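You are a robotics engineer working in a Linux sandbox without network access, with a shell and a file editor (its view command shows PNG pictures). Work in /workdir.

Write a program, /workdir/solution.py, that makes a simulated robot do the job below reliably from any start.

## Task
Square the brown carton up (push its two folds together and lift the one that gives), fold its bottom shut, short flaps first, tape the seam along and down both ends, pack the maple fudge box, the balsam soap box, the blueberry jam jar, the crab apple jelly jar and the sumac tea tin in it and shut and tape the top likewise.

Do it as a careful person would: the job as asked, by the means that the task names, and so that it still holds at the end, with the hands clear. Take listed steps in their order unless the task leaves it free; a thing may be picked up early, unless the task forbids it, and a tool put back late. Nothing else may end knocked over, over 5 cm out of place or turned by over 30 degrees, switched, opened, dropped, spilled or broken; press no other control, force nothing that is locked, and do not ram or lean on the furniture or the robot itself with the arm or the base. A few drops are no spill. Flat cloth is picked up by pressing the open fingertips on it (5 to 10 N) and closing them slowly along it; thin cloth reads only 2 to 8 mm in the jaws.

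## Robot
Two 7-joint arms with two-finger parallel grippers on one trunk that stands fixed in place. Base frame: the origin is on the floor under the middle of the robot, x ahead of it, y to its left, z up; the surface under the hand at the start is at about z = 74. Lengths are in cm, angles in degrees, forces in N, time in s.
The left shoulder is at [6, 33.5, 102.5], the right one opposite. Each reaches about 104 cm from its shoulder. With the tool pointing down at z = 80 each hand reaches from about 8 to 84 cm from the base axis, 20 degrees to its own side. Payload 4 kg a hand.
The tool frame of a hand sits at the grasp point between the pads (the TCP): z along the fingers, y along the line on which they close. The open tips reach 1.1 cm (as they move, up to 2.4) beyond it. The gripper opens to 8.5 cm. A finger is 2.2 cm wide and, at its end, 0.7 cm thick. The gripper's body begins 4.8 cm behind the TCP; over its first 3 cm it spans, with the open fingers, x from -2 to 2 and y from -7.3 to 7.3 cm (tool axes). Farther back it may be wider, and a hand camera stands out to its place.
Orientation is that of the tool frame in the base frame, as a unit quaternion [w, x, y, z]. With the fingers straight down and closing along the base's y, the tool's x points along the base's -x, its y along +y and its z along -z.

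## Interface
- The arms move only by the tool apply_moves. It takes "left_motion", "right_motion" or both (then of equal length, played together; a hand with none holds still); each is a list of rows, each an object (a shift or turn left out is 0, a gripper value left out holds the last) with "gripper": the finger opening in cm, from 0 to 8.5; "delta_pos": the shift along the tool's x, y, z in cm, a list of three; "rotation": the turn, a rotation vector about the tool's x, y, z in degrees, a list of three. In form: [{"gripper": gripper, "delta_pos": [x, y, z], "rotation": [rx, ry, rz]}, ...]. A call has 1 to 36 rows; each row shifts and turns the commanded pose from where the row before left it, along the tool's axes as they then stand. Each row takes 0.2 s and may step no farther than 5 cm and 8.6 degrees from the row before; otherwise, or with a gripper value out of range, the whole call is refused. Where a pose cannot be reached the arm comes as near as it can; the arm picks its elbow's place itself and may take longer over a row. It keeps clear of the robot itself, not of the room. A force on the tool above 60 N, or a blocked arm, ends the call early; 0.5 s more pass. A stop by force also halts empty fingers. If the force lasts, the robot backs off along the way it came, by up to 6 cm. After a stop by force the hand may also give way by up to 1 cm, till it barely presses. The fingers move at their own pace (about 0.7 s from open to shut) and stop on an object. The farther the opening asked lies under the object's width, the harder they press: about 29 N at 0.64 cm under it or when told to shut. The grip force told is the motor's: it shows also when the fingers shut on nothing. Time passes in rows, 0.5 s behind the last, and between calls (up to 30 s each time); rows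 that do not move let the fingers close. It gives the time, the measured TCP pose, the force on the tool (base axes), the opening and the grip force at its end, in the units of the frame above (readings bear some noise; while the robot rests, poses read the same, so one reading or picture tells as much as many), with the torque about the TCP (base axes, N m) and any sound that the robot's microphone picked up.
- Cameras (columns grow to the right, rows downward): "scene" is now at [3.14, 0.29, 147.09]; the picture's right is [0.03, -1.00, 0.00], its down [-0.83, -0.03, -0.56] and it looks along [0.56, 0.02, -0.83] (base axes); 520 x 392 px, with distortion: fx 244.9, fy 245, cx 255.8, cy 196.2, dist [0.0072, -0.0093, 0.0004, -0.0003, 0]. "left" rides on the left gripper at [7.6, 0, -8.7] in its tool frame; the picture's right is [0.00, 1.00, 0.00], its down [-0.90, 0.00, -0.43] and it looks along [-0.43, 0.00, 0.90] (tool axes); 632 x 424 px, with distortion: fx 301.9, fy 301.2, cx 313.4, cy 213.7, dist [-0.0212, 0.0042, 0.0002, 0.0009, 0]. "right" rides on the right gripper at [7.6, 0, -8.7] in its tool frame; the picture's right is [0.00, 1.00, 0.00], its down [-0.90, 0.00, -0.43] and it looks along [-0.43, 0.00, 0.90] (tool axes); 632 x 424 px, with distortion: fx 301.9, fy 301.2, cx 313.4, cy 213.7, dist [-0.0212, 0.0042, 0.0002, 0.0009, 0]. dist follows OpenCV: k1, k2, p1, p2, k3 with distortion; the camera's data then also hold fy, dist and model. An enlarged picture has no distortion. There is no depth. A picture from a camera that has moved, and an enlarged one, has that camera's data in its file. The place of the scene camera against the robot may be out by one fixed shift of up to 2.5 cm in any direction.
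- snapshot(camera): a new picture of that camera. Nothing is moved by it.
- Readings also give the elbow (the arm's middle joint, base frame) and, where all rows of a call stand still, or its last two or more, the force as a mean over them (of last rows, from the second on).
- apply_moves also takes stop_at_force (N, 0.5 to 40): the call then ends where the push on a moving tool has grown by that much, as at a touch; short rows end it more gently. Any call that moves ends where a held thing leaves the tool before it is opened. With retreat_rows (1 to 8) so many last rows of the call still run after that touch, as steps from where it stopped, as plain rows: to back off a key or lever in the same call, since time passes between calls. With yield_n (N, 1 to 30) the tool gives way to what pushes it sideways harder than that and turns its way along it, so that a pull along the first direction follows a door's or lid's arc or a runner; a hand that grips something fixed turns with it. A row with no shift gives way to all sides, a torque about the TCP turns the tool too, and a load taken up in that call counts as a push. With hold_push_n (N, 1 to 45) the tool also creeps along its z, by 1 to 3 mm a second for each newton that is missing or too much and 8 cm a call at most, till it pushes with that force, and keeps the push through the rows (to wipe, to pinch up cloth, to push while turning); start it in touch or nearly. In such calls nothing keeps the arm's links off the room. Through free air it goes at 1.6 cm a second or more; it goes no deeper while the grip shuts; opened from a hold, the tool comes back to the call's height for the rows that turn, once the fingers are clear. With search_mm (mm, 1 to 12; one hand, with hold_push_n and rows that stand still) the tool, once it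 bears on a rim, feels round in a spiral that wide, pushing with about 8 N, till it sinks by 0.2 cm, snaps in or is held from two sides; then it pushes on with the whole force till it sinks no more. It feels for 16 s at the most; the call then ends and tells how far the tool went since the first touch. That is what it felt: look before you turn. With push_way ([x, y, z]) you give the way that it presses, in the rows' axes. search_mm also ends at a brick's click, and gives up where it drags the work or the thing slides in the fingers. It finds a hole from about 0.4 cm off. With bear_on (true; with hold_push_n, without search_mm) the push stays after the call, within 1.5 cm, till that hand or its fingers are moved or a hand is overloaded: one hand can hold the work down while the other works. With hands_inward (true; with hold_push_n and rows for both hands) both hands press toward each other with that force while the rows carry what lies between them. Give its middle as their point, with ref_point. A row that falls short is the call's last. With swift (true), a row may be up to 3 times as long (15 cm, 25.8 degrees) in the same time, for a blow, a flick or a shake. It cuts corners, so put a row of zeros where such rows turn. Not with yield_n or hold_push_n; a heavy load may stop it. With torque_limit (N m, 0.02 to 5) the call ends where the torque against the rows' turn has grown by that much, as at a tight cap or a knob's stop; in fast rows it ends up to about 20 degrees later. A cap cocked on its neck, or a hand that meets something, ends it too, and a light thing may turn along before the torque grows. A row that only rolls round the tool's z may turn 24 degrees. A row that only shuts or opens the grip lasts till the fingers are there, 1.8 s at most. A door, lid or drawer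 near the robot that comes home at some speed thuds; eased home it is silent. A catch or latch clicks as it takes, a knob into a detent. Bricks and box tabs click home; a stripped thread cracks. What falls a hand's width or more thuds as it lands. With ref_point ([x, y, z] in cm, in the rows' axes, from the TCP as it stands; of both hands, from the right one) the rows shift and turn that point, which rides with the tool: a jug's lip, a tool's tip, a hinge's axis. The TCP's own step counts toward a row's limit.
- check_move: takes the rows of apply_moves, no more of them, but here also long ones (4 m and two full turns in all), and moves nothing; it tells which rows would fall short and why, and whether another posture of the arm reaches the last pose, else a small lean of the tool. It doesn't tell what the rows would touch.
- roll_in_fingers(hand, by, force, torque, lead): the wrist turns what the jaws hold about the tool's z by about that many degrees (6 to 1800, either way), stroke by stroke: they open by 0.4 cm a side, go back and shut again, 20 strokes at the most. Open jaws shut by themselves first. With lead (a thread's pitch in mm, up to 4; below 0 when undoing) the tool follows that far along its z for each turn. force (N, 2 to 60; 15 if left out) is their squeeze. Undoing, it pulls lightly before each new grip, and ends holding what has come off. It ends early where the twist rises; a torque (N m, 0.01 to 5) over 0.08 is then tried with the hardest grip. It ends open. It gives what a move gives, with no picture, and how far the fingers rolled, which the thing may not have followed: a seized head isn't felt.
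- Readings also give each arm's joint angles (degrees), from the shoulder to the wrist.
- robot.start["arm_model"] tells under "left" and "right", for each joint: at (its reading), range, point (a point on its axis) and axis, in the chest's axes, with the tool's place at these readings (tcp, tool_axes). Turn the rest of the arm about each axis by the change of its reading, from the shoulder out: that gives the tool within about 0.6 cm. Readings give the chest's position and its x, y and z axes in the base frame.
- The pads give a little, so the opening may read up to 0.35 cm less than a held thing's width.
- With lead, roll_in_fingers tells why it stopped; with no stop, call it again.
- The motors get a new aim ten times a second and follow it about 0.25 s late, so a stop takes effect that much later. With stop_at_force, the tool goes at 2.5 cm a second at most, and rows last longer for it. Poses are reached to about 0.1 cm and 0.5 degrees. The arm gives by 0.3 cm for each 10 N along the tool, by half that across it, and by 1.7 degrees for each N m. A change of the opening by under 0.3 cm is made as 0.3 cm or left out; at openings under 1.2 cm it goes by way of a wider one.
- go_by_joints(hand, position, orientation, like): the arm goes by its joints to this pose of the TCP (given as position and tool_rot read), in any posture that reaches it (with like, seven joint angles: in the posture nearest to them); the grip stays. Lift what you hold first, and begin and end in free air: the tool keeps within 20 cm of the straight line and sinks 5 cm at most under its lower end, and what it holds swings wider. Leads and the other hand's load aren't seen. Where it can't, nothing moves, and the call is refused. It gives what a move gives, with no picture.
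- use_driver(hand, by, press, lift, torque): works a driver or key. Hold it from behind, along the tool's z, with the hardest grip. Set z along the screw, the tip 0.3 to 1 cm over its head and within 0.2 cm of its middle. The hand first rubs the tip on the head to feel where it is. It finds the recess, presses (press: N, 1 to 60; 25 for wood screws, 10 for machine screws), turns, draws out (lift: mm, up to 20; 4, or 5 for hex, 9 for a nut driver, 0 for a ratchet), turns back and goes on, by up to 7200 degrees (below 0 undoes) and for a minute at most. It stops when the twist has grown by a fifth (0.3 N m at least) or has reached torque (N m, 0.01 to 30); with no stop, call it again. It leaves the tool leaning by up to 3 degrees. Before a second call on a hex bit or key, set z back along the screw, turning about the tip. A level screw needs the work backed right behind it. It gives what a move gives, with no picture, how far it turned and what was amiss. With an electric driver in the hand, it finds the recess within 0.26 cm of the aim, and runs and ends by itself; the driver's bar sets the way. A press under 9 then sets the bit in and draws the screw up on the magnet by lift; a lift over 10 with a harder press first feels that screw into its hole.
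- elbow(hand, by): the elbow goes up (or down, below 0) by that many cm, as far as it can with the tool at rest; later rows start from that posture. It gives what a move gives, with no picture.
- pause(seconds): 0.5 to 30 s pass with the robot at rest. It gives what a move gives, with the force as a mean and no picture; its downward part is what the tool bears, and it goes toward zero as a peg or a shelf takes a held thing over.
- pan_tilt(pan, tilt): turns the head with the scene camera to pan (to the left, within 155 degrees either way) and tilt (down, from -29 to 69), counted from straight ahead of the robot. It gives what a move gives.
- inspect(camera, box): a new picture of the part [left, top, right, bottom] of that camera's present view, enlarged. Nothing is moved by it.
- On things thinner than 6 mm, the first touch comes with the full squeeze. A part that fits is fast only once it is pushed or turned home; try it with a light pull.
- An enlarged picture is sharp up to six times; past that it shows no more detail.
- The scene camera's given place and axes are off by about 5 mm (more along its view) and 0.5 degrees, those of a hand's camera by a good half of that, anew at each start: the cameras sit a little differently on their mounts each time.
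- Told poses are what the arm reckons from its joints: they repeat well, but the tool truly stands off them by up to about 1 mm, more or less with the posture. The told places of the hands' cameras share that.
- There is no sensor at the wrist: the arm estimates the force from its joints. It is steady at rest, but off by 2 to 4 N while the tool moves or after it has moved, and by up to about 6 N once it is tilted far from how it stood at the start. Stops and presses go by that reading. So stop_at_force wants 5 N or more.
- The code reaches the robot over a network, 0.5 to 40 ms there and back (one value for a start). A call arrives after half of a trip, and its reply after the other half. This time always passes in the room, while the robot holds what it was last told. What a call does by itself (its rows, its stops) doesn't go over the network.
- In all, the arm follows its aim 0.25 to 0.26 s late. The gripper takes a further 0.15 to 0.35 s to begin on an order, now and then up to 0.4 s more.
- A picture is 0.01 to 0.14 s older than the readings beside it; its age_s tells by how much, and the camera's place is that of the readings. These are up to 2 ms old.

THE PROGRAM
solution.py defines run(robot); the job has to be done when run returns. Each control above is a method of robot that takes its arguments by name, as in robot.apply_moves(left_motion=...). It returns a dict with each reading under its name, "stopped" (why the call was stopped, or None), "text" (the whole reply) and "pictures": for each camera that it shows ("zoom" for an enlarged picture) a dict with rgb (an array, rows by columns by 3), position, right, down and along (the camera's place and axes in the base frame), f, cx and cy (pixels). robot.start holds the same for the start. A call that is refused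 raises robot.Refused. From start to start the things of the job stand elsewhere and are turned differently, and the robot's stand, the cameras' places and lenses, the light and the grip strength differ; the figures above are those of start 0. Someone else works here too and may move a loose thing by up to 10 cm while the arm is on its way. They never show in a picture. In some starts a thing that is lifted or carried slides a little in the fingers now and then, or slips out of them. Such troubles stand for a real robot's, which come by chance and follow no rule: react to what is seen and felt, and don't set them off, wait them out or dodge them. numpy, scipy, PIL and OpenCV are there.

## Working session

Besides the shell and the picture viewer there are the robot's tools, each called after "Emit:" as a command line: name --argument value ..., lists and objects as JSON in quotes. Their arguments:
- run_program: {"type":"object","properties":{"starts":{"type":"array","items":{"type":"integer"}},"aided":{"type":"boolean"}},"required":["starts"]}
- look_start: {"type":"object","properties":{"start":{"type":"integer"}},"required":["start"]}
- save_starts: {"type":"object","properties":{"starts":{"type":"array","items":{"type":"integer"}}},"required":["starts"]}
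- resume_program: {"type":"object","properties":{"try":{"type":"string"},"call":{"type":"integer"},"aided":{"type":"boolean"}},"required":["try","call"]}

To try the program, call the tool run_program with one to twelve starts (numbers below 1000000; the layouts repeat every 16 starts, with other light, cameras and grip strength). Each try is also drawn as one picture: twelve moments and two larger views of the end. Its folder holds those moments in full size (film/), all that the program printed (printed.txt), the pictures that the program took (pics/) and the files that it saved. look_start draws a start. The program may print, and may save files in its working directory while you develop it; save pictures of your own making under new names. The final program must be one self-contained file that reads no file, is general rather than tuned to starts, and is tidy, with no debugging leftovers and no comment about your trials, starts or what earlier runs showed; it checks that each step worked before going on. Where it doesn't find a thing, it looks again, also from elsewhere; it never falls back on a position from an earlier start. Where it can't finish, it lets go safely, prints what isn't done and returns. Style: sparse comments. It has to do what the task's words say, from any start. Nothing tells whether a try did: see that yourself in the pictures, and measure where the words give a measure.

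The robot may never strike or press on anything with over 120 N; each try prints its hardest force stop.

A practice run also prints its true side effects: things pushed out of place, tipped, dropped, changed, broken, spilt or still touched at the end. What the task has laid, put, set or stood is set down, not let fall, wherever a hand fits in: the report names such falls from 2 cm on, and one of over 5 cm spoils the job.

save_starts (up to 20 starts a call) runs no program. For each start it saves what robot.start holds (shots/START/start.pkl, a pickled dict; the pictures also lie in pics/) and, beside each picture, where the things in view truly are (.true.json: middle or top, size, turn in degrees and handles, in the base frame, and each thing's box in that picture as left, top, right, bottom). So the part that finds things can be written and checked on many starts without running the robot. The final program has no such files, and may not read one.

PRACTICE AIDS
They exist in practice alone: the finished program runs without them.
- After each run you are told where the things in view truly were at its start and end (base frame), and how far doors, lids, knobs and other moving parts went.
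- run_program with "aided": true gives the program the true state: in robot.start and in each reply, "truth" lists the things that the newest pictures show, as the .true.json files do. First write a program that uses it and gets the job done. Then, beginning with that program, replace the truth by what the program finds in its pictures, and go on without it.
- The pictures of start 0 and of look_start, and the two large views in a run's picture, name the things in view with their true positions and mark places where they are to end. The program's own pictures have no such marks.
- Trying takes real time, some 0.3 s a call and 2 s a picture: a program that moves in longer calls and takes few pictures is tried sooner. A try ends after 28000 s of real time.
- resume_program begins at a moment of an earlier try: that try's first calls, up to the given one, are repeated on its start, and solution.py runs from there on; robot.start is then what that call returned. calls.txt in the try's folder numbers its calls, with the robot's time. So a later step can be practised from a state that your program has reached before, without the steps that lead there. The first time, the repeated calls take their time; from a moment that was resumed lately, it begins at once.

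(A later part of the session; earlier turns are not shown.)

```bash
cd /workdir && cat src/d_job.py
```

```text
def outside(p, spot, half_s, half_l):
    """The level distance of points from a rectangle, below zero inside it."""
    out = np.abs(spot.local(p)[..., :2]) - [half_s, half_l]
    return norm(np.maximum(out, 0)) + np.minimum(out.max(axis=-1), 0)


def from_good(p, name, spot):
    length, width, _ = GOODS[name]
    if length == width:
        return norm(spot.local(p)[..., :2]) - width / 2
    return outside(p, spot, length / 2, width / 2)


def flap_axes(out, angle):
    """Along a flap of the wall that faces out, and its outer normal, when folded in by the angle."""
    return UP * cosd(angle) - out * sind(angle), out * cosd(angle) + UP * sind(angle)


class Job:
    def __init__(self, robot):
        self.hands = Hands(robot)
        self.eyes = Eyes(robot, self.hands)
        self.packed = {}
        self.gun_back = None

    def expect(self, holds, trouble, kind=Trouble):
        if not holds:
            raise kind(trouble)

    def retry(self, step):
        for _ in range(4):
            try:
                return step()
            except Miss as miss:
                print('Once more: %s.' % miss)
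                self.hands.back_off(*HANDS)
        return step()

    def expect_still(self, found, spot):
        self.expect(not found or found.near(spot, 2.2, 6), 'the carton has moved', Miss)

    def block(self, spot, half_s, half_l, top):
        self.hands.blocks['carton'] = at_height(spot.c, TABLE), rot(UP, spot.yaw), A([half_s, half_l, top - TABLE])

    def best(self, options):
        """Of options that map hands to paths, the one that the arms follow with the least strain."""
        costs = [sum(self.hands.cost(h, option[h]) for h in HANDS if h in option) + option.get('cost', 0)
                 for option in options]
        self.expect(np.isfinite(min(costs, default=np.inf)), 'the work is out of reach')
        return options[int(np.argmin(costs))]

    # The table

    def find_leaflet(self):
        self.leaflet = self.eyes.leaflet()
        if self.leaflet:
            axes = rot(UP, self.leaflet.yaw) @ rot(Y, 36)
            self.hands.blocks['leaflet'] = self.leaflet.at(-0.7) + axes[:, 2] * 16.4, axes, A([0.5, 21, 16.4])

    def find_goods(self):
        self.hands.park('left')
        self.goods = self.eyes.goods(self.goods)

    def find_carton(self, shut=False):
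        top = self.box.c[2] + (CARD / 2 if shut else FLAP)
        self.box = self.eyes.seek(lambda: self.eyes.carton(self.box, HALF_LONG, HALF_WIDE, top), 'the carton')
        self.block(self.box, HALF_LONG, HALF_WIDE, top)
        return self.box

    def survey(self):
        eyes = self.eyes
        self.hands.park(*HANDS)
        eyes.face(-5)
        self.find_leaflet()
        self.flat = eyes.seek(eyes.measure_cameras, 'the flat carton')
        self.block(self.flat, TALL / 2 + FLAP, (LONG + WIDE) / 2, TABLE + 1.3)
        self.find_leaflet()
        self.gun = eyes.seek(eyes.gun_from_above, 'the tape gun')
        self.goods = eyes.goods(GOODS)
        self.borders = eyes.borders([self.flat, *self.goods.values()])
        self.edge = self.borders[0].at(l=-12)[0]
        # The tape gun's whole way is in reach only along this line of places.
        nearest = np.clip(self.edge + 15.5, 39.5, 51)
        for x in np.linspace(max(47, nearest), nearest, 16):
            self.work = Spot([x, -12 + 0.35 * (48 - x), TABLE], 15.5 + 1.1 * (48 - x))
            if self.behind(Spot(at_height(self.work.c, ON_BOTTOM), self.work.yaw), 0) > 2.5:
                break

    def shift_needed(self):
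        """How far the flat carton has to go to the left for the right hand to fit in beside the tape gun."""
        corners = np.vstack([prism(circle(5.35, GUN_HUB), 0, 0), prism(oblong(6.4, 1.1), 0, 0), [GUN_ROLLER]])
        s, l, _ = self.flat.local(self.gun.c + corners @ rot(UP, self.gun.yaw).T).T
        return max(l[np.abs(s) < 7.5] + 26.5, default=0)

    def tube_spot(self):
        """Where the squared tube will lie: it is drawn into easy reach while it opens."""
        p = self.flat.at(l=8.5 - np.clip(self.flat.at(l=8.5)[1] + 20, 0, 15))
        p[0] = np.clip(p[0], 42, max(48, self.edge + 16))
        tube = Spot(p, self.flat.yaw - np.clip(self.flat.yaw, -14, 14))
        room = self.hands.from_blocks(A([tube.at(TALL / 2 + FLAP, l) for l in (-13, 13)]), 'leaflet').min()
        return Spot(tube.at(-np.clip(2.5 - room, 0, 6)), tube.yaw)

    def room_left(self, p):
        """How far points lie from all that the carton and the low fingers will sweep."""
        tube, work, ahead = self.tube_spot(), self.work, Spot(self.work.c, 0)
        flat = Spot(self.flat.at(l=max(0, self.shift_needed())), self.flat.yaw)
        gaps = [outside(p, Spot(flat.at(l=22), flat.yaw), 6.5, 3.5),
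                norm((p - tube.at(-12, 13))[..., :2]) - 9, norm((p - work.c)[..., :2]) - 17,
                outside(p, ahead, 18, HALF_LONG + 1.5), outside(p, Spot(ahead.at(2.5, 19.5), 0), 3, 4.5),
                outside(p, work, HALF_LONG, HALF_WIDE) - 7]
        gaps += [outside(p, tube.toward(end, t), 15, HALF_LONG + 1.5)
                 for end in (ahead, Spot(flat.at(l=7), flat.yaw)) for t in np.linspace(0, 1, 5)]
        return np.min(gaps, axis=0)

    def in_the_way(self, name):
        length, width, _ = GOODS[name]
        spot = self.goods[name]
        rim = [spot.at(s * length / 2, l * width / 2) for s in (-1, 1) for l in (-1, 1)]
        return self.room_left(A(rim)).min() if length > width else self.room_left(spot.c) - width / 2

    def free_place(self, name):
        length = GOODS[name][0]
        p = A([[x, y, TABLE] for x in np.arange(self.edge + 7, 72) for y in range(-5, 50)])
        gaps = [self.room_left(p) - 1.5 - 0.6 * length, outside(p, self.flat, 13.5, 20.5) - 2 - 0.6 * length,
                21 - np.abs(norm(p[:, :2] - [6, 33.5]) - 44)]
        gaps += [side.local(p)[:, 0] - 2.5 - 0.6 * length for side in self.borders]
        gaps += [from_good(p, other, spot) - 4.5 - length / 2 for other, spot in self.goods.items() if other != name]
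        if self.leaflet:
            gaps.append(outside(p, Spot(self.leaflet.at(10), self.leaflet.yaw), 10, 21) - 9)
        room = np.min(gaps, axis=0)
        self.expect(room.max() > -1.5, 'no free place for the ' + name)
        return p[np.argmin(norm(p - self.goods[name].c) + 30 * np.maximum(0, 0.5 - room))]

    def make_room(self):
        for _ in range(10):
            name = min(self.goods, key=self.in_the_way)
            if self.in_the_way(name) < 0:
                self.set_aside(name)
                continue
            self.find_goods()
            if min(map(self.in_the_way, self.goods)) > -0.7:
                return
        raise Trouble('the goods stay in the way')

    # The goods

    def grasp_height(self, name):
        return 3.4 if GOODS[name][2] > 5 else 2.65

    def grasps(self, name, lean):
        """Poses to take a good in, each with a cost for want of room round the fingers."""
        length, width, _ = GOODS[name]
        spot, half = self.goods[name], width / 2 + 1
        for turn in (0, 180) if length > width else range(0, 360, 30):
            p, R = at_height(spot.c, TABLE + self.grasp_height(name)), leaning(frame(spot.yaw + turn)[0], lean)
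            low = p + A([[x, side * y, z] for side in (-1, 1) for x, y, z in (
                (-1.1, half + 1, 1.5), (1.1, half + 1, 1.5), (-1.9, half + 3, -2.2), (1.9, half + 3, -2.2))]) @ R.T
            room = [np.maximum(from_good(low, other, at), low[:, 2] - TABLE - GOODS[other][2]).min()
                    for other, at in self.goods.items() if other != name]
            balls = A([p + UP * h + HAND_BALLS[:, :3] @ R.T for h in (0, 8)])
            room.append((self.hands.from_blocks(balls) - HAND_BALLS[:, 3]).min())
            yield (p, R), 3 * max(0, 1.5 - min(room)) ** 2

    def pick(self, name, lean, onward):
        """Takes a good. onward gives the ways on from a grasp; the one chosen is returned, or None after a miss."""
        hands, width = self.hands, GOODS[name][1]
        for _ in range(4):
            spot = self.goods[name]
            grasps = sorted(self.grasps(name, lean), key=lambda grasp: grasp[1] + 0.1 * grasp[0][1][0, 0])
            options = [{'left': [shifted(pose, UP * 17), pose] + way, 'cost': cost, 'way': k}
                       for pose, cost in grasps[:6] for k, way in enumerate(onward(pose))]
            plan = self.best(options)
            hands.travel('left', plan['left'], gap=8.5)
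            found = self.eyes.good(name, self.goods)
            if not found:
                return None
            self.goods[name] = found
            if found.near(spot, 3, 15):
                break
        else:
            return None
        pose = at_height(found.c, plan['left'][1][0][2]), rot(UP, found.yaw - spot.yaw) @ plan['left'][1][1]
        hands.go(left=shifted(pose, UP * 8), grip={'left': width + 2})
        if hands.move(left=pose, step=1.5, stop_at_force=12):
            self.eyes.between_fingers(name, found)
            hands.grip(left=width - 0.5)
            if hands.holds('left') and abs(hands.gap('left') - width) < 0.5:
                return onward(pose)[plan['way']]
        hands.grip(left=width + 2)
        hands.go(left=shifted(hands.aim['left'], UP * 10))
        return None

    def place(self, name, over, down):
        """Carries a good over and feels its way down. What cannot be set down there goes back to where it stood."""
        hands, (_, width, height) = self.hands, GOODS[name]
        start, there = hands.aim['left'], False
        if hands.move(left=over + down[:1], laden=True):
            # A good that has slid in the fingers touches down early.
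            there = hands.feel_down('left', down[1:]) < min(5.4, height - 0.2) and hands.holds('left')
            if there or not hands.holds('left'):
                hands.grip(left=width + 1)
            hands.move(left=[pose for pose in down[::-1] if pose[0][2] > hands.aim['left'][0][2] + 1] or down[0], step=2)
        if hands.holds('left'):
            level = max(hands.aim['left'][0][2] + 2, over[-1][0][2])
            hands.move(left=[(at_height(p, level), R) for p, R in (hands.aim['left'], start)], laden=True)
            hands.feel_down('left', [shifted(start, -UP * 0.4)])
            hands.grip(left=width + 1.5)
            hands.go(left=shifted(hands.aim['left'], UP * 10))
        return there

    def set_aside(self, name):
        def onward(pose):
            end = at_height(self.free_place(name), pose[0][2]), pose[1]
            return [[shifted(pose, UP * 9), shifted(end, UP * 9), shifted(end, UP * 5.5), shifted(end, -UP * 0.4)]]

        way = self.pick(name, 12, onward)
        if way and self.place(name, way[:2], way[2:]):
            self.hands.go(left=shifted(way[-1], UP * 11))
            self.goods[name] = Spot(at_height(way[-1][0], TABLE), self.goods[name].yaw)
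        else:
            self.find_goods()

    def put_in(self, name, s, l, side, lean):
        """s and l are the place along and across the seam; the camera's side and the lean keep the hand inside."""
        box = self.find_carton()
        if not box.near(self.work, 3, 8):
            box = self.retry(lambda: self.take_by_flap(lambda box: []))
            self.let_flap_go()
            self.hands.park('right')
        inward = frame(box.yaw + side)[0]
        floor = TABLE + CARD + (0.4 if abs(s) > 3 else 0)
        end, rim = at_height(box.at(s, l), floor + self.grasp_height(name)), ON_BOTTOM + FLAP - floor
        down = [(end + inward * shy + UP * height, leaning(inward, lean * part)) for shy, height, part in (
            (2, rim + 4, 0.2), (1.5, rim - 3, 0.5), (0, 8, 1), (0, -0.4, 1))]

        def onward(pose):
            high = at_height(pose[0], down[0][0][2]) - X * max(0, pose[0][0] - 60) * 0.5
            return [[shifted(pose, UP * 8), (high, pose[1])] + down]

        way = self.pick(name, lean, onward)
        if way:
            there = self.place(name, way[:2], down)
            if norm(self.hands.aim['left'][0] - down[0][0]) > 2:
                self.hands.travel('left', down[:1])
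            self.hands.grip(left=8.5)
            found = self.eyes.in_carton(name, box)
            if found or there:
                self.packed[name] = found or Spot(end, box.yaw)
                del self.goods[name]
        self.hands.park('left')

    def pack(self):
        """The boxes go to the ends, where the short flaps dip in, and the tall things across the middle."""
        slots = ((-7.25, 0, 0, 12), (7.75, 0, 180, 12), (1.0, 0, 180, 12), (-1.0, -5.4, 90, 22), (-1.0, 5.4, -90, 22))
        for name, slot in zip(GOODS, slots):
            for _ in range(5):
                self.put_in(name, *slot)
                if name in self.packed:
                    break
                self.find_goods()
            self.expect(name in self.packed, 'the %s is not packed' % name)

    # Squaring the carton up

    def shift_flat(self, by):
        hands, flat = self.hands, self.flat
        down = touching(flat.at(z=1.1), UP, leaning(-flat.l, 10), 8.5)
        slid = shifted(down, flat.l * by - UP * 0.7)
        hands.travel('right', [shifted(down, UP * 12), down, slid], gap=8.5)
        hands.go(right=shifted(down, UP * 0.3), step=2)
        hands.bear('right', 10)
        hands.go(right=shifted(hands.aim['right'], flat.l * by), step=0.5, hold_push_n=10)
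        hands.lift_off('right', 4)
        hands.park('right')
        self.flat = self.eyes.seek(self.eyes.flat_from_above, 'the flat carton')

    def square(self):
        hands, gap = self.hands, 5.0

        def edge(p, out, lean):
            R = leaning(out, lean)
            return p - R[:, 2] * tip_reach(gap) + R[:, 0] * 1.1, R

        def fingers(angle, push, rise=0.0):
            """The fingertips' inner edges lie in the two folds, pushed together by a little more than fits."""
            flat, tube = self.flat, self.tube_spot()
            bottom = Spot(flat.at(l=8.5), flat.yaw).toward(tube, 1 - cosd(angle))
            lean = np.interp(angle, [50, 90], [9, 20])
            l = bottom.l
            left = bottom.at(0, 12 - push + np.interp(angle, [50, 90], [0, 0.4]), 0.42 + 2.2 * (sind(lean) - sind(9)))
            right = bottom.at(0, -12 - WIDE * cosd(angle) + push, 0.38 + WIDE * sind(angle) + rise)
            return {'left': edge(left, l, lean), 'right': edge(right, -l, np.interp(angle, [0, 60], [15, 20]))}

        def through(*stages):
            return {h: [stage[h] for stage in stages] for h in HANDS}

        def above(by):
            return {h: (p + (UP - X * np.clip(p[0] / 20 - 3, 0, 0.6) * (by > 5)) * by, R)
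                    for h, (p, R) in fingers(2, -1).items()}

        def come():
            found = self.eyes.seek(self.eyes.flat_from_above, 'the flat carton')
            if not found.near(self.flat, 1, 2):
                self.flat = found
                self.block(self.flat, TALL / 2 + FLAP, (LONG + WIDE) / 2, TABLE + 1.3)
                self.make_room()
< truncated lines 309-476 >
...', path, gap=6)
        self.expect(hands.move(right=path[1], step=1.5, stop_at_force=8), 'a hand came down on the flap', Miss)
        hands.grip(right=0)
        self.expect(0.15 < hands.gap('right') < 0.8, 'the right hand missed the flap', Miss)
        self.expect(hands.move(right=path[2:10], step=2, turn=5, laden=True), 'the flap slipped', Miss)
        self.box = goal
        self.expect(self.find_carton().near(goal, 1.5, 4), 'the carton has moved', Miss)
        return self.box

    def let_flap_go(self):
        self.hands.grip(right=2.5)
        self.hands.go(right=shifted(self.hands.aim['right'], UP * 7), step=2.5)

    def shut(self):
        """Short flaps first. Ends with the left hand holding both long flaps down at the near end."""
        hands = self.hands

        def on_edge(box, angle, lift=0.0):
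            """Pressing on the flap's edge folds it without pushing the light carton away."""
            along, n = flap_axes(-box.l, angle)
            R, reach = leaning(-box.l, 25), FLAP - np.interp(angle, [15, 45], [0.35, 0.1])
            if angle <= 55:
                return box.at(3, -8.67, lift) + along * reach - R[:, 2] * tip_reach(6), R
            return touching(box.at(3, -8.67, lift) + along * 6.8 + n * CARD / 2, n, R, 6)

        def right_flap(box):
            return [on_edge(box, 0, 2.5)] + [on_edge(box, a) for a in (0, 25, 50, 70, 90)]

        hands.park(*HANDS)
        box = self.retry(lambda: self.take_by_flap(right_flap))

        def short_flap(end):
            R, poses = leaning(-box.s, 10 + 10 * end), []
            for angle in np.linspace(-15, 135 if self.packed and end < 0 else 138, 11):
                along, n = flap_axes(end * box.s, angle)
                poses.append(touching(box.at(end * LONG / 2, 2.2, -0.4) + along * 6.8 + n * CARD, n, R, 0))
            high = box.c[2] + FLAP + 4
            return [(at_height(poses[0][0], high), R)] + poses + [(at_height(poses[-1][0], high), R)]

        def on_tips(lift):
            return touching(box.at(0, 4.5, lift - 0.3), UP, leaning(box.l, 0), 8.5)

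        def astride(angle, lift=0.0):
            along, n = flap_axes(box.l, angle)
            p = box.at(-8.5, 8.67 - 3.5, lift) + along * np.interp(angle, [30, 90], [6.8, 5.17]) + n * CARD / 2
            return touching(p, UP, leaning(-box.s, 30), 7)

        far, near = short_flap(1), short_flap(-1)
        passing = (box.at(0, 4.5, FLAP + 4), leaning(-box.s, 10))
        left_flap = [astride(-12, 4.5)] + [astride(a) for a in range(-12, 91, 6)]
        hands.travel('left', far + near + [on_tips(12), on_tips(0), on_tips(12)] + left_flap
                     + self.aside(box, astride(90)), gap=0)
        hands.go(left=far[1:-1], step=2, rest=2)
        hands.go(left=[far[-1], passing, near[0]])
        hands.go(left=near[1:-1], step=2, rest=2)
        hands.go(left=[near[-1], on_tips(12)])
        hands.go(left=on_tips(5), grip={'left': 8.5}, rest=3)
        hands.go(left=on_tips(0), step=1.2)

        self.let_flap_go()
        hands.go(right=on_edge(box, 0, 2.5), grip={'right': 6})
        hands.go(right=[on_edge(box, a) for a in range(0, 51, 5)], step=0.7)
        hands.go(left=[on_tips(12), left_flap[0]], grip={'left': 7})
        hands.go(right=[on_edge(box, a) for a in range(60, 91, 10)], step=1)
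        level = hands.bear('right', 18) - on_edge(box, 90)[0][2]
        self.expect(abs(level) < 0.8, 'the right long flap is not down')
        hands.go(left=left_flap[1:], step=1.2)
        level = hands.bear('left', 20) - astride(90)[0][2]
        self.expect(abs(level) < 0.8, 'the left long flap is not down')
        hands.lift_off('right')
        hands.go(right=shifted(hands.aim['right'], UP * 5 - box.l * 8))
        self.block(box, HALF_LONG, HALF_WIDE, box.c[2] + 0.3)

    def aside(self, box, pose):
        """From astride the seam to the left long flap, out of the tape gun's way."""
        press = touching(box.at(0, 6.8, CARD / 2), UP, leaning(box.l, 40), 5)
        return [shifted(pose, UP * 4), shifted(pose, UP * 5 + box.l * 12 - box.s * 2),
                shifted(press, UP * 4 + box.l * 5), shifted(press, UP * 0.4)]

    # Taping

    def gun_pose(self, origin, axes):
        return origin + axes @ GUN_GRASP, axes @ leaning(X, 0)

    def roller_at(self, p, n, way, pitch, cant=0):
        """The roller touches p on a face with the normal n and rolls along way; pitch 0 is nose straight in."""
        axes = np.column_stack([-n, -way, np.cross(n, way)]) @ rot(X, cant) @ rot(UP, -pitch)
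        return self.gun_pose(p + n * 1.2 - axes @ GUN_ROLLER, axes)

    def on_far(self, box, depth, below, pitch, cant):
        return self.roller_at(box.at(HALF_LONG - depth, 0, CARD / 2 - below), box.s, UP, pitch, cant)

    def behind(self, box, cant):
        """The room between the right wrist and the leaflet while the tape is set on the far wall."""
        p, R = self.on_far(box, -1.2, TAIL, -88, cant)
        return self.hands.from_blocks(p - R[:, 2] * 31, 'leaflet') - 5

    def cant(self, box):
        """Steering the roller a little lifts the wrist away from the leaflet."""
        return next((cant for cant in range(0, 10, 2) if self.behind(box, cant) > 1.5), 10)

    def raising(self, gun, turn, end):
        """The grip cannot bear the gun lying flat, so it is tipped up with its nose on the table."""
        ring = A([[cosd(a), sind(a), 0] for a in range(0, 360, 15)])
        hull = np.vstack([GUN_ROLLER + 1.2 * ring - 2.5 * UP, at_height(GUN_HUB, -2.5) + 5.35 * ring,
                          [[5, -2.4, -2.8], [5, 3.2, -2.8], [21.5, -3.6, -2.8], [22.5, -2, -2.8]]])
        start, poses = gun.at(GUN_GRASP[0]), []
        for t in np.linspace(0, 1, 9):
            axes = rot(UP, gun.yaw + turn * t) @ rot([1, 0.5, 0], 62 * t)
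            origin = start + (end - start) * t - axes @ GUN_GRASP
            poses.append(self.gun_pose(at_height(origin, TABLE - (hull @ axes.T)[:, 2].min()), axes))
        return poses

    def gun_ways(self, gun, box):
        """Ways to take the gun up to the far end of the seam, to lay the tape and to come back."""
        top = box.at(z=CARD / 2)
        far, near, s = top + box.s * HALF_LONG, top - box.s * HALF_LONG, box.s
        ready = self.on_far(box, -1.4, -2, -88, self.cant(box))
        seam = [self.on_far(box, 1, TAIL, -88, self.cant(box)), self.roller_at(far, UP, -s, -35),
                self.roller_at(near, UP, -s, -52), self.roller_at(near - s * 1.6 - UP * TAIL, -s, -UP, 42),
                self.roller_at(near - s * 4 + UP * 5, -s, -UP, 50)]
        for turn in (-30, -50, -70):
            for back in (0, 10):
                grasp = gun.at(GUN_GRASP[0])
                end = A([min(grasp[0], 48) - back * 0.5, np.clip(grasp[1], -60, -50), 0])
                tip = self.raising(gun, turn - gun.yaw + 5, end)
                hang = shifted(tip[-1], UP * 5)
                beside = self.roller_at(top - box.l * 17 - s * 2 + UP * 2, UP, -s, 0)
                beside = beside[0], rot(UP, -25) @ beside[1]
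                there = [hang, beside]
                yield {'right': [shifted(tip[0], UP * 20)] + tip + there + [ready] + seam + (tip + there)[::-1],
                       'tip': tip, 'there': there}

    def watch_gun(self):
        slip = self.eyes.gun_in_hand()
        if slip is not None:
            self.slip = slip - self.as_taken
        return slip is not None and np.all(np.abs(self.slip) < [3, 1, 3, 20])

    def carry_gun(self, poses, step=0.8, turn=4):
        """Moves the gun as if it sat in the fingers just as it was taken."""
        def made_up_for(pose):
            axes = pose[1] @ leaning(X, 0).T
            hub, axes = pose[0] + axes @ (GUN_HUB - GUN_GRASP), axes @ rot(Y, -self.slip[3])
            return self.gun_pose(hub - axes @ (GUN_HUB + self.slip[:3]), axes)

        if not self.hands.move(right=[made_up_for(pose) for pose in poses], step=step, turn=turn, laden=True):
            self.expect(self.hands.holds('right'), 'the tape gun slipped out', Miss)
            raise Trouble('the tape gun is held up: %s' % (self.hands.now['stopped'] or 'out of reach'))

    def take_gun(self):
        hands, before = self.hands, self.gun
        hands.travel('right', self.best(list(self.gun_ways(before, self.box)))['right'], gap=6.5)
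        self.gun = self.eyes.gun(before) or before
        self.expect(self.gun is not before and self.gun.near(before, 3, 10), 'the tape gun has moved', Miss)
        plan = min(self.gun_ways(self.gun, self.box),
                   key=lambda way: hands.arm['right'].follow(way['right'], hands.joints('right')[None])[0])
        hands.go(right=shifted(plan['tip'][0], UP * 7))
        self.expect(hands.move(right=plan['tip'][0], step=1.5, stop_at_force=12), 'a hand came down on the gun', Miss)
        hands.grip(right=0)
        self.as_taken, self.slip = self.eyes.gun_in_hand(), np.zeros(4)
        taken = 1.7 < hands.gap('right') < 2.6 and self.as_taken is not None and norm(self.as_taken[:3]) < 1.2
        self.expect(taken, 'the right hand missed the tape gun', Miss)
        if not self.gun_back:
            self.gun_home, self.gun_back = self.gun, plan['there'][:1] + plan['tip'][::-1]
        self.beside = plan['there'][1]
        self.carry_gun(plan['tip'][1:], 2, 8)
        self.carry_gun(plan['there'], 3, 8)

    def put_gun_back(self):
        self.watch_gun()
        self.carry_gun(self.gun_back[:1], 3, 8)
        self.watch_gun()
        self.carry_gun(self.gun_back[1:], 2, 8)
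        self.gun, self.gun_back = self.gun_home, None

    def feel_wall(self, pose_at, sign):
        """Brings the roller to a wall in small steps; tells how far in from its expected place the wall was felt."""
        hands, across = self.hands, self.box.l
        free = hands.torque('right') @ across
        for depth in np.arange(-1.0, 1.9, 0.3):
            self.carry_gun([pose_at(depth)], 3)
            grown = sign * (hands.torque('right') @ across - free)
            if grown > 0.35:
                return depth - min(grown - 0.35, 0.3)
        return 1.0

    def lay_tape(self, firmer):
        """Up the far wall, along the seam and down the near wall. True if the tape was heard to run all the way."""
        hands, box = self.hands, self.box
        s, top, cant = box.s, box.at(z=CARD / 2), self.cant(box)
        far, near = top + s * HALF_LONG, top - s * HALF_LONG

        def runs(poses, step):
            hands.heard = ''
            self.carry_gun(poses, step)
            return 'rip' in hands.heard

        def on_far(depth, below=TAIL):
            return self.on_far(box, depth, below, -88, cant)

        def on_top(along, pitch, depth=0.55):
            return self.roller_at(top + s * along - UP * (depth + firmer), UP, -s, pitch)

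        def on_near(depth, below=1.5, pitch=42):
            return self.roller_at(near + s * depth - UP * below, -s, -UP, pitch)

        self.carry_gun([on_far(-1.4, -2)], 3, 8)
        self.watch_gun()
        self.carry_gun([on_far(-1.3)], 2)
        wall = self.feel_wall(on_far, -1)
        if not runs([on_far(wall + 1 + firmer), self.on_far(box, wall + 1 + firmer, 0, -72, 0)], 0.5):
            self.carry_gun([on_far(-1.4, -2), self.beside], 3, 8)
            return False
        corner = far - s * (wall - 0.1)
        self.carry_gun([self.roller_at(corner - n * np.interp(a, [0, 90], [1.1, 0.55]), n, way, -72 + a * 0.41)
                        for a in range(15, 91, 15) for way, n in [flap_axes(s, a)]])
        self.watch_gun()
        along = runs([on_top(3, -35)], 0.8)
        if abs(box.local(hands.pose('left')[0])[1]) < 5.5:
            aside = self.aside(box, hands.pose('left'))
            hands.lift_off('left', 4)
            hands.go(left=aside[1:], grip={'left': 5})
            hands.bear('left', 22)
        self.watch_gun()
        end = -HALF_LONG - wall + 0.1
        along &= runs([on_top(-5, -45), on_top(end, -52), on_top(end - 1, -52, 0.4)], 0.8)
        self.carry_gun([on_near(-wall - 1.6, -0.6)])
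        self.watch_gun()
        self.carry_gun([on_near(-wall - 1.5)])
        wall = self.feel_wall(lambda depth: on_near(depth - wall), 1) - wall
        down = runs([on_near(wall + 0.4 + firmer), on_near(wall + 0.4 + firmer, TAIL)], 0.5)
        # Drawing the gun away parts the tape.
        self.carry_gun([on_near(wall - 2, TAIL, 50), on_near(wall - 3, -5, 50)], 1.5)
        self.carry_gun([self.beside], 3, 8)
        return along and down

    def tape(self):
        hands, taped, passes = self.hands, False, 0
        for _ in range(6):
            try:
                self.take_gun()
                while not taped and passes < 3 and self.watch_gun():
                    passes += 1
                    taped = self.lay_tape(0.15 * (passes - 1))
                self.put_gun_back()
            except Miss as miss:
                print('Once more: %s.' % miss)
            hands.grip(right=5)
            hands.back_off('right')
            if not self.gun_back and (taped or passes == 3):
                break
            self.gun = self.eyes.seek(self.eyes.gun_from_above, 'the tape gun')
        hands.lift_off('left', 4)
        hands.go(left=shifted(hands.aim['left'], self.box.l * 8 + UP * 4))
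        hands.park('left')
        self.expect(taped, 'the tape does not take')
        self.expect(not self.gun_back, 'the tape gun is not put back')

    def let_go(self):
        """Puts the tape gun down if it is held, and takes the hands away."""
        hands = self.hands
        try:
            if self.gun_back and hands.holds('right'):
                hands.settle('right')
                hands.move(right=[shifted(hands.aim['right'], UP * 4)], step=1, laden=True)
                self.carry_gun([self.beside], 2)
                self.put_gun_back()
                hands.grip(right=5)
            hands.back_off(*HANDS)
        except (Trouble, hands.robot.Refused) as trouble:
            print('The hands stay where they are: %s.' % trouble)

    def steps(self):
        return [('finding the things', self.survey), ('making room', self.make_room),
                ('squaring the carton up', self.square), ('folding the first short flap', self.lock),
                ('standing the carton up', lambda: self.retry(self.stand_up)),
                ('shutting the bottom', self.shut), ('taping the bottom', self.tape),
                ('turning the carton over', lambda: self.retry(self.turn_over)),
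                ('packing', self.pack), ('shutting the top', self.shut),
                ('taping the top', self.tape)]


def run(robot):
    job = Job(robot)
    steps = job.steps()
    for i, (name, step) in enumerate(steps):
        try:
            step()
        except (Trouble, robot.Refused) as trouble:
            print('Stopped while %s: %s.' % (name, trouble))
            print('Not done: %s.' % ', '.join(name for name, _ in steps[i:]))
            job.let_go()
            return
    print('The carton is packed and taped.')
```

```bash
cd /workdir && sed -n 305,480p src/d_job.py
```

```text
            if not found.near(self.flat, 1, 2):
                self.flat = found
                self.block(self.flat, TALL / 2 + FLAP, (LONG + WIDE) / 2, TABLE + 1.3)
                self.make_room()
            if self.shift_needed() > 0.5:
                self.shift_flat(self.shift_needed())
            plan = through(above(17), above(0), fingers(45, 0), fingers(90, 0))
            for hand in HANDS:
                hands.travel(hand, plan[hand], gap=8.5)
            found = self.eyes.flat(self.flat)
            self.expect(found and found.near(self.flat, 1.5, 4), 'the carton has moved', Miss)
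            self.flat = found
            hands.go(**above(2.5), grip={h: gap for h in HANDS})
            self.expect(hands.move(**above(0), step=0.8, stop_at_force=10), 'a hand came down on the carton', Miss)
            self.expect_still(self.eyes.flat_from_above(), self.flat)

        self.retry(come)
        free = {h: hands.force(h) for h in HANDS}

        def pushing():
            return sum(SIDE[h] * (hands.force(h) - free[h]) @ self.flat.l for h in HANDS) / 2

        hands.go(**through(fingers(2, 0.3), fingers(2, 0.3, 1.5), fingers(2, 0.9, 1.5)), step=0.35)
        preload = [8, 15, 30, 60, 90], [0.9, 0.75, 0.4, 0.2, 0.15]
        hands.go(**through(*(fingers(a, np.interp(a, *preload)) for a in range(10, 36, 5))), step=0.7)
        self.expect(1 < pushing() < 17, 'the carton does not open')
        hands.go(**through(*(fingers(a, np.interp(a, *preload)) for a in range(40, 91, 5))), step=1.2)
        tube = self.tube_spot()
        self.tube = Spot(tube.at(z=HALF_WIDE), tube.yaw)

    def lock(self):
        """Folds the left short flap of the bottom in, which keeps the tube square, while the right hand holds it."""
        hands, tube = self.hands, self.tube
        top = tube.c[2] + HALF_WIDE
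        self.block(tube, TALL / 2 + FLAP, HALF_LONG, top)

        def on_top(l, side, height, gap):
            return touching(tube.at(0, l, HALF_WIDE + height), UP, leaning(side * tube.l, 20), gap)

        def press(hand, l, gap, newtons):
            hands.go(**{hand: [on_top(l, SIDE[hand], 2.5, gap), on_top(l, SIDE[hand], 0.3, gap)]}, step=2,
                     grip={hand: gap})
            height = hands.bear(hand, newtons) - on_top(l, SIDE[hand], 0, gap)[0][2]
            self.expect(abs(height) < 1, 'the carton is not squared')

        hands.go(right=shifted(hands.aim['right'], -UP * 0.5), step=0.3)
        corner = hands.aim['right'][0][2]
        hands.move(right=hands.aim['right'], rest=5, hold_push_n=14, bear_on=True)
        hands.settle('right')
        self.expect(hands.pose('right')[0][2] > corner - 1.5, 'the carton slipped from the right hand')
        p, R = hands.aim['left']
        hands.go(left=[(p + tube.l * 2, R), (p + tube.l * 4 + UP * 19, R)], step=2.5)
        press('left', 10, 5, 10)
        p, R = hands.pose('right')
        hands.go(right=(p - R[:, 2] * 3, R), step=1)
        hands.settle('right')
        press('right', -1, 7, 17)
        hands.lift_off('left')
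        hands.go(left=on_top(19, 1, 5, 5), grip={'left': 0})

        def finger(angle, heading):
            along = -tube.s * cosd(angle) - tube.l * sind(angle)
            n = tube.l * cosd(angle) - tube.s * sind(angle)
            w, pitch = np.interp(angle, [0, 120], heading), np.interp(angle, [0, 30, 90], [48, 45, 28])
            level = tube.s * sind(w) - tube.l * cosd(w)
            R = tool(level * cosd(pitch) - UP * sind(pitch), np.cross(level, UP))
            return touching(tube.at(-4.7, LONG / 2, -3.6) + along * 6.3 + n * CARD, n, R, 0)

        options = []
        for heading, last, cost in (((25, 60), 125, 0), ((10, 45), 112, 0.5), ((0, 35), 105, 1)):
            fold = [finger(a, heading) for a in np.linspace(-12, last, 14)]
            near = shifted(fold[0], tube.l * 3 + UP * 4)
            options.append({'left': [shifted(near, tube.l * 2 + tube.s * 4 + UP * 13), near] + fold, 'cost': cost})
        path = self.best(options)['left']
        hands.travel('left', path)
        hands.go(left=path[1:], step=2, rest=3)
        hands.go(left=path[-2::-1], step=3)
        hands.lift_off('right', 4)

    # Turning the carton over between both hands

    def clamp(self, half, rise, middle, yaw, roll, tilt, apart):
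        """Both hands on the walls that face left and right. They rock on their fingertips' edges as they tilt."""
        body, poses = rot(UP, yaw) @ rot(Y, roll), {}
        for hand in HANDS:
            n = Y * SIDE[hand]
            R = tool(-n * cosd(tilt) - UP * sind(tilt), n * sind(tilt) - UP * cosd(tilt))
            face = n * (half + apart) + UP * rise + np.sign(tilt) * 1.1 * (UP + R[:, 0])
            poses[hand] = middle + body @ (face - R[:, 2] * tip_reach(6)), body @ R
        return poses

    def tumble_plan(self, start, size, rise, roll, yaw, end_yaw):
        """size: half the width between the hands, half the depth, and the reach below and above the middle."""
        half, depth, below, above = size
        corners = A([[s, 0, z] for s in (-depth, depth) for z in (-below, above)])

        def stage(p, yaw, roll, tilt, lift, apart=-0.55):
            height = TABLE + lift - (corners @ rot(Y, roll).T)[:, 2].min()
            return self.clamp(half, rise, at_height(p, height), yaw, roll, tilt, apart)

        def tilt(angle):
            return np.interp(abs(angle), [0, 60, 120, 180], [30, 0, 0, -30])

        work = self.work.c
        come = [stage(start.c, start.yaw, 0, 55, lift, apart) for lift, apart in ((10, 4), (0, 2.5), (0, -0.55))]
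        carry = [stage(start.c, start.yaw, 0, 55, 1.5)]
        carry += [stage(start.c + (work - start.c) * t, start.yaw + (yaw - start.yaw) * t, 0, 55 - 25 * t, 1.5)
                  for t in np.linspace(0, 1, 6)[1:]]
        carry += [stage(work, yaw, a, tilt(a), 1.5) for a in np.linspace(0, roll, abs(roll) // 10 + 1)[1:]]
        carry += [stage(work, yaw + (end_yaw - yaw) * t, roll, tilt(roll), 1.5) for t in (0.33, 0.67, 1)]
        leave = [stage(work, end_yaw, roll, tilt(roll), lift, apart)
                 for lift, apart in ((-0.05, -0.55), (0, 2), (4, 6))]
        return {'yaw': end_yaw, **{h: [pose[h] for pose in come + carry + leave] for h in HANDS}}

    def tumble(self, options, spot, size):
        hands, plan = self.hands, self.best(options)

        def part(a, b):
            return {h: plan[h][a:b] for h in HANDS}

        for hand in HANDS:
            hands.travel(hand, plan[hand], gap=6)
        self.expect(hands.move(**part(1, 2), step=2.5, stop_at_force=14), 'a hand came down on the carton', Miss)
        self.expect_still(self.eyes.carton(spot, *size), spot)
        free = {h: hands.force(h) for h in HANDS}
        hands.go(**part(2, 3), step=0.6, rest=1)
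        across = unit(plan['left'][2][0] - plan['right'][2][0])
        pressing = min(SIDE[h] * (hands.force(h) - free[h]) @ across for h in HANDS)
        self.expect(pressing > 4, 'the hands missed the carton', Miss)
        hands.go(**part(3, -3), step=2, turn=5, laden=True)
        hands.go(**part(-3, -2), step=0.5, rest=1, laden=True)
        hands.go(**part(-2, -1), step=0.6, grip={h: 6 for h in HANDS})
        hands.go(**part(-1, None))
        return plan['yaw']

    def stand_up(self):
        size = HALF_LONG, TALL / 2 + FLAP, HALF_WIDE, HALF_WIDE
        outline = TALL / 2 + FLAP, HALF_LONG, TABLE + 2 * HALF_WIDE
        found = self.eyes.carton(self.tube, *outline)
        if found and not found.near(self.tube, 1.5, 4):
            self.tube = found
            self.block(found, *outline)
        options = [self.tumble_plan(self.tube, size, 1.5, 90, yaw, yaw) for yaw in (0, -10)]
        yaw = self.tumble(options, self.tube, outline)
        self.box = Spot(at_height(self.work.c, ON_FLAPS), yaw + 90)
        self.block(self.box, HALF_LONG, HALF_WIDE, ON_FLAPS + FLAP)

    def turn_over(self):
        self.find_carton(shut=True)
        size = HALF_WIDE, HALF_LONG, TALL / 2 + FLAP + 0.1, TALL / 2 + CARD / 2
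        options = [{**self.tumble_plan(self.box, size, -2, roll, min(5, self.work.yaw), yaw), 'cost': cost}
                   for roll in (180, -180) for yaw, cost in ((self.work.yaw, 0), (5, 2))]
        yaw = self.tumble(options, self.box, (HALF_LONG, HALF_WIDE, ON_FLAPS + CARD / 2))
        self.box = Spot(at_height(self.work.c, ON_BOTTOM), yaw)
        self.block(self.box, HALF_LONG, HALF_WIDE, ON_BOTTOM + FLAP)
        self.hands.park(*HANDS)

    # Folding the flaps

    def take_by_flap(self, after):
        """The right hand pinches a long flap and draws the carton to its working place."""
        hands, box = self.hands, self.find_carton()
        goal = Spot(at_height(self.work.c, box.c[2]), self.work.yaw)
        if box.near(goal, 1.2, 2.5):
            goal = box
        options = []
        for side in (1, -1):
            spots = [box.toward(goal, t) for t in np.linspace(0, 1, 9)]
            drag = [(spot.at(0, -8.67, 4.9), leaning(side * spot.s, 0)) for spot in spots]
            options.append({'right': [shifted(drag[0], UP * 7.5)] + drag + [shifted(drag[-1], UP * 7)] + after(goal)})
        path = self.best(options)['right']
        hands.travel('right', path, gap=6)
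        self.expect(hands.move(right=path[1], step=1.5, stop_at_force=8), 'a hand came down on the flap', Miss)
        hands.grip(right=0)
        self.expect(0.15 < hands.gap('right') < 0.8, 'the right hand missed the flap', Miss)
        self.expect(hands.move(right=path[2:10], step=2, turn=5, laden=True), 'the flap slipped', Miss)
```

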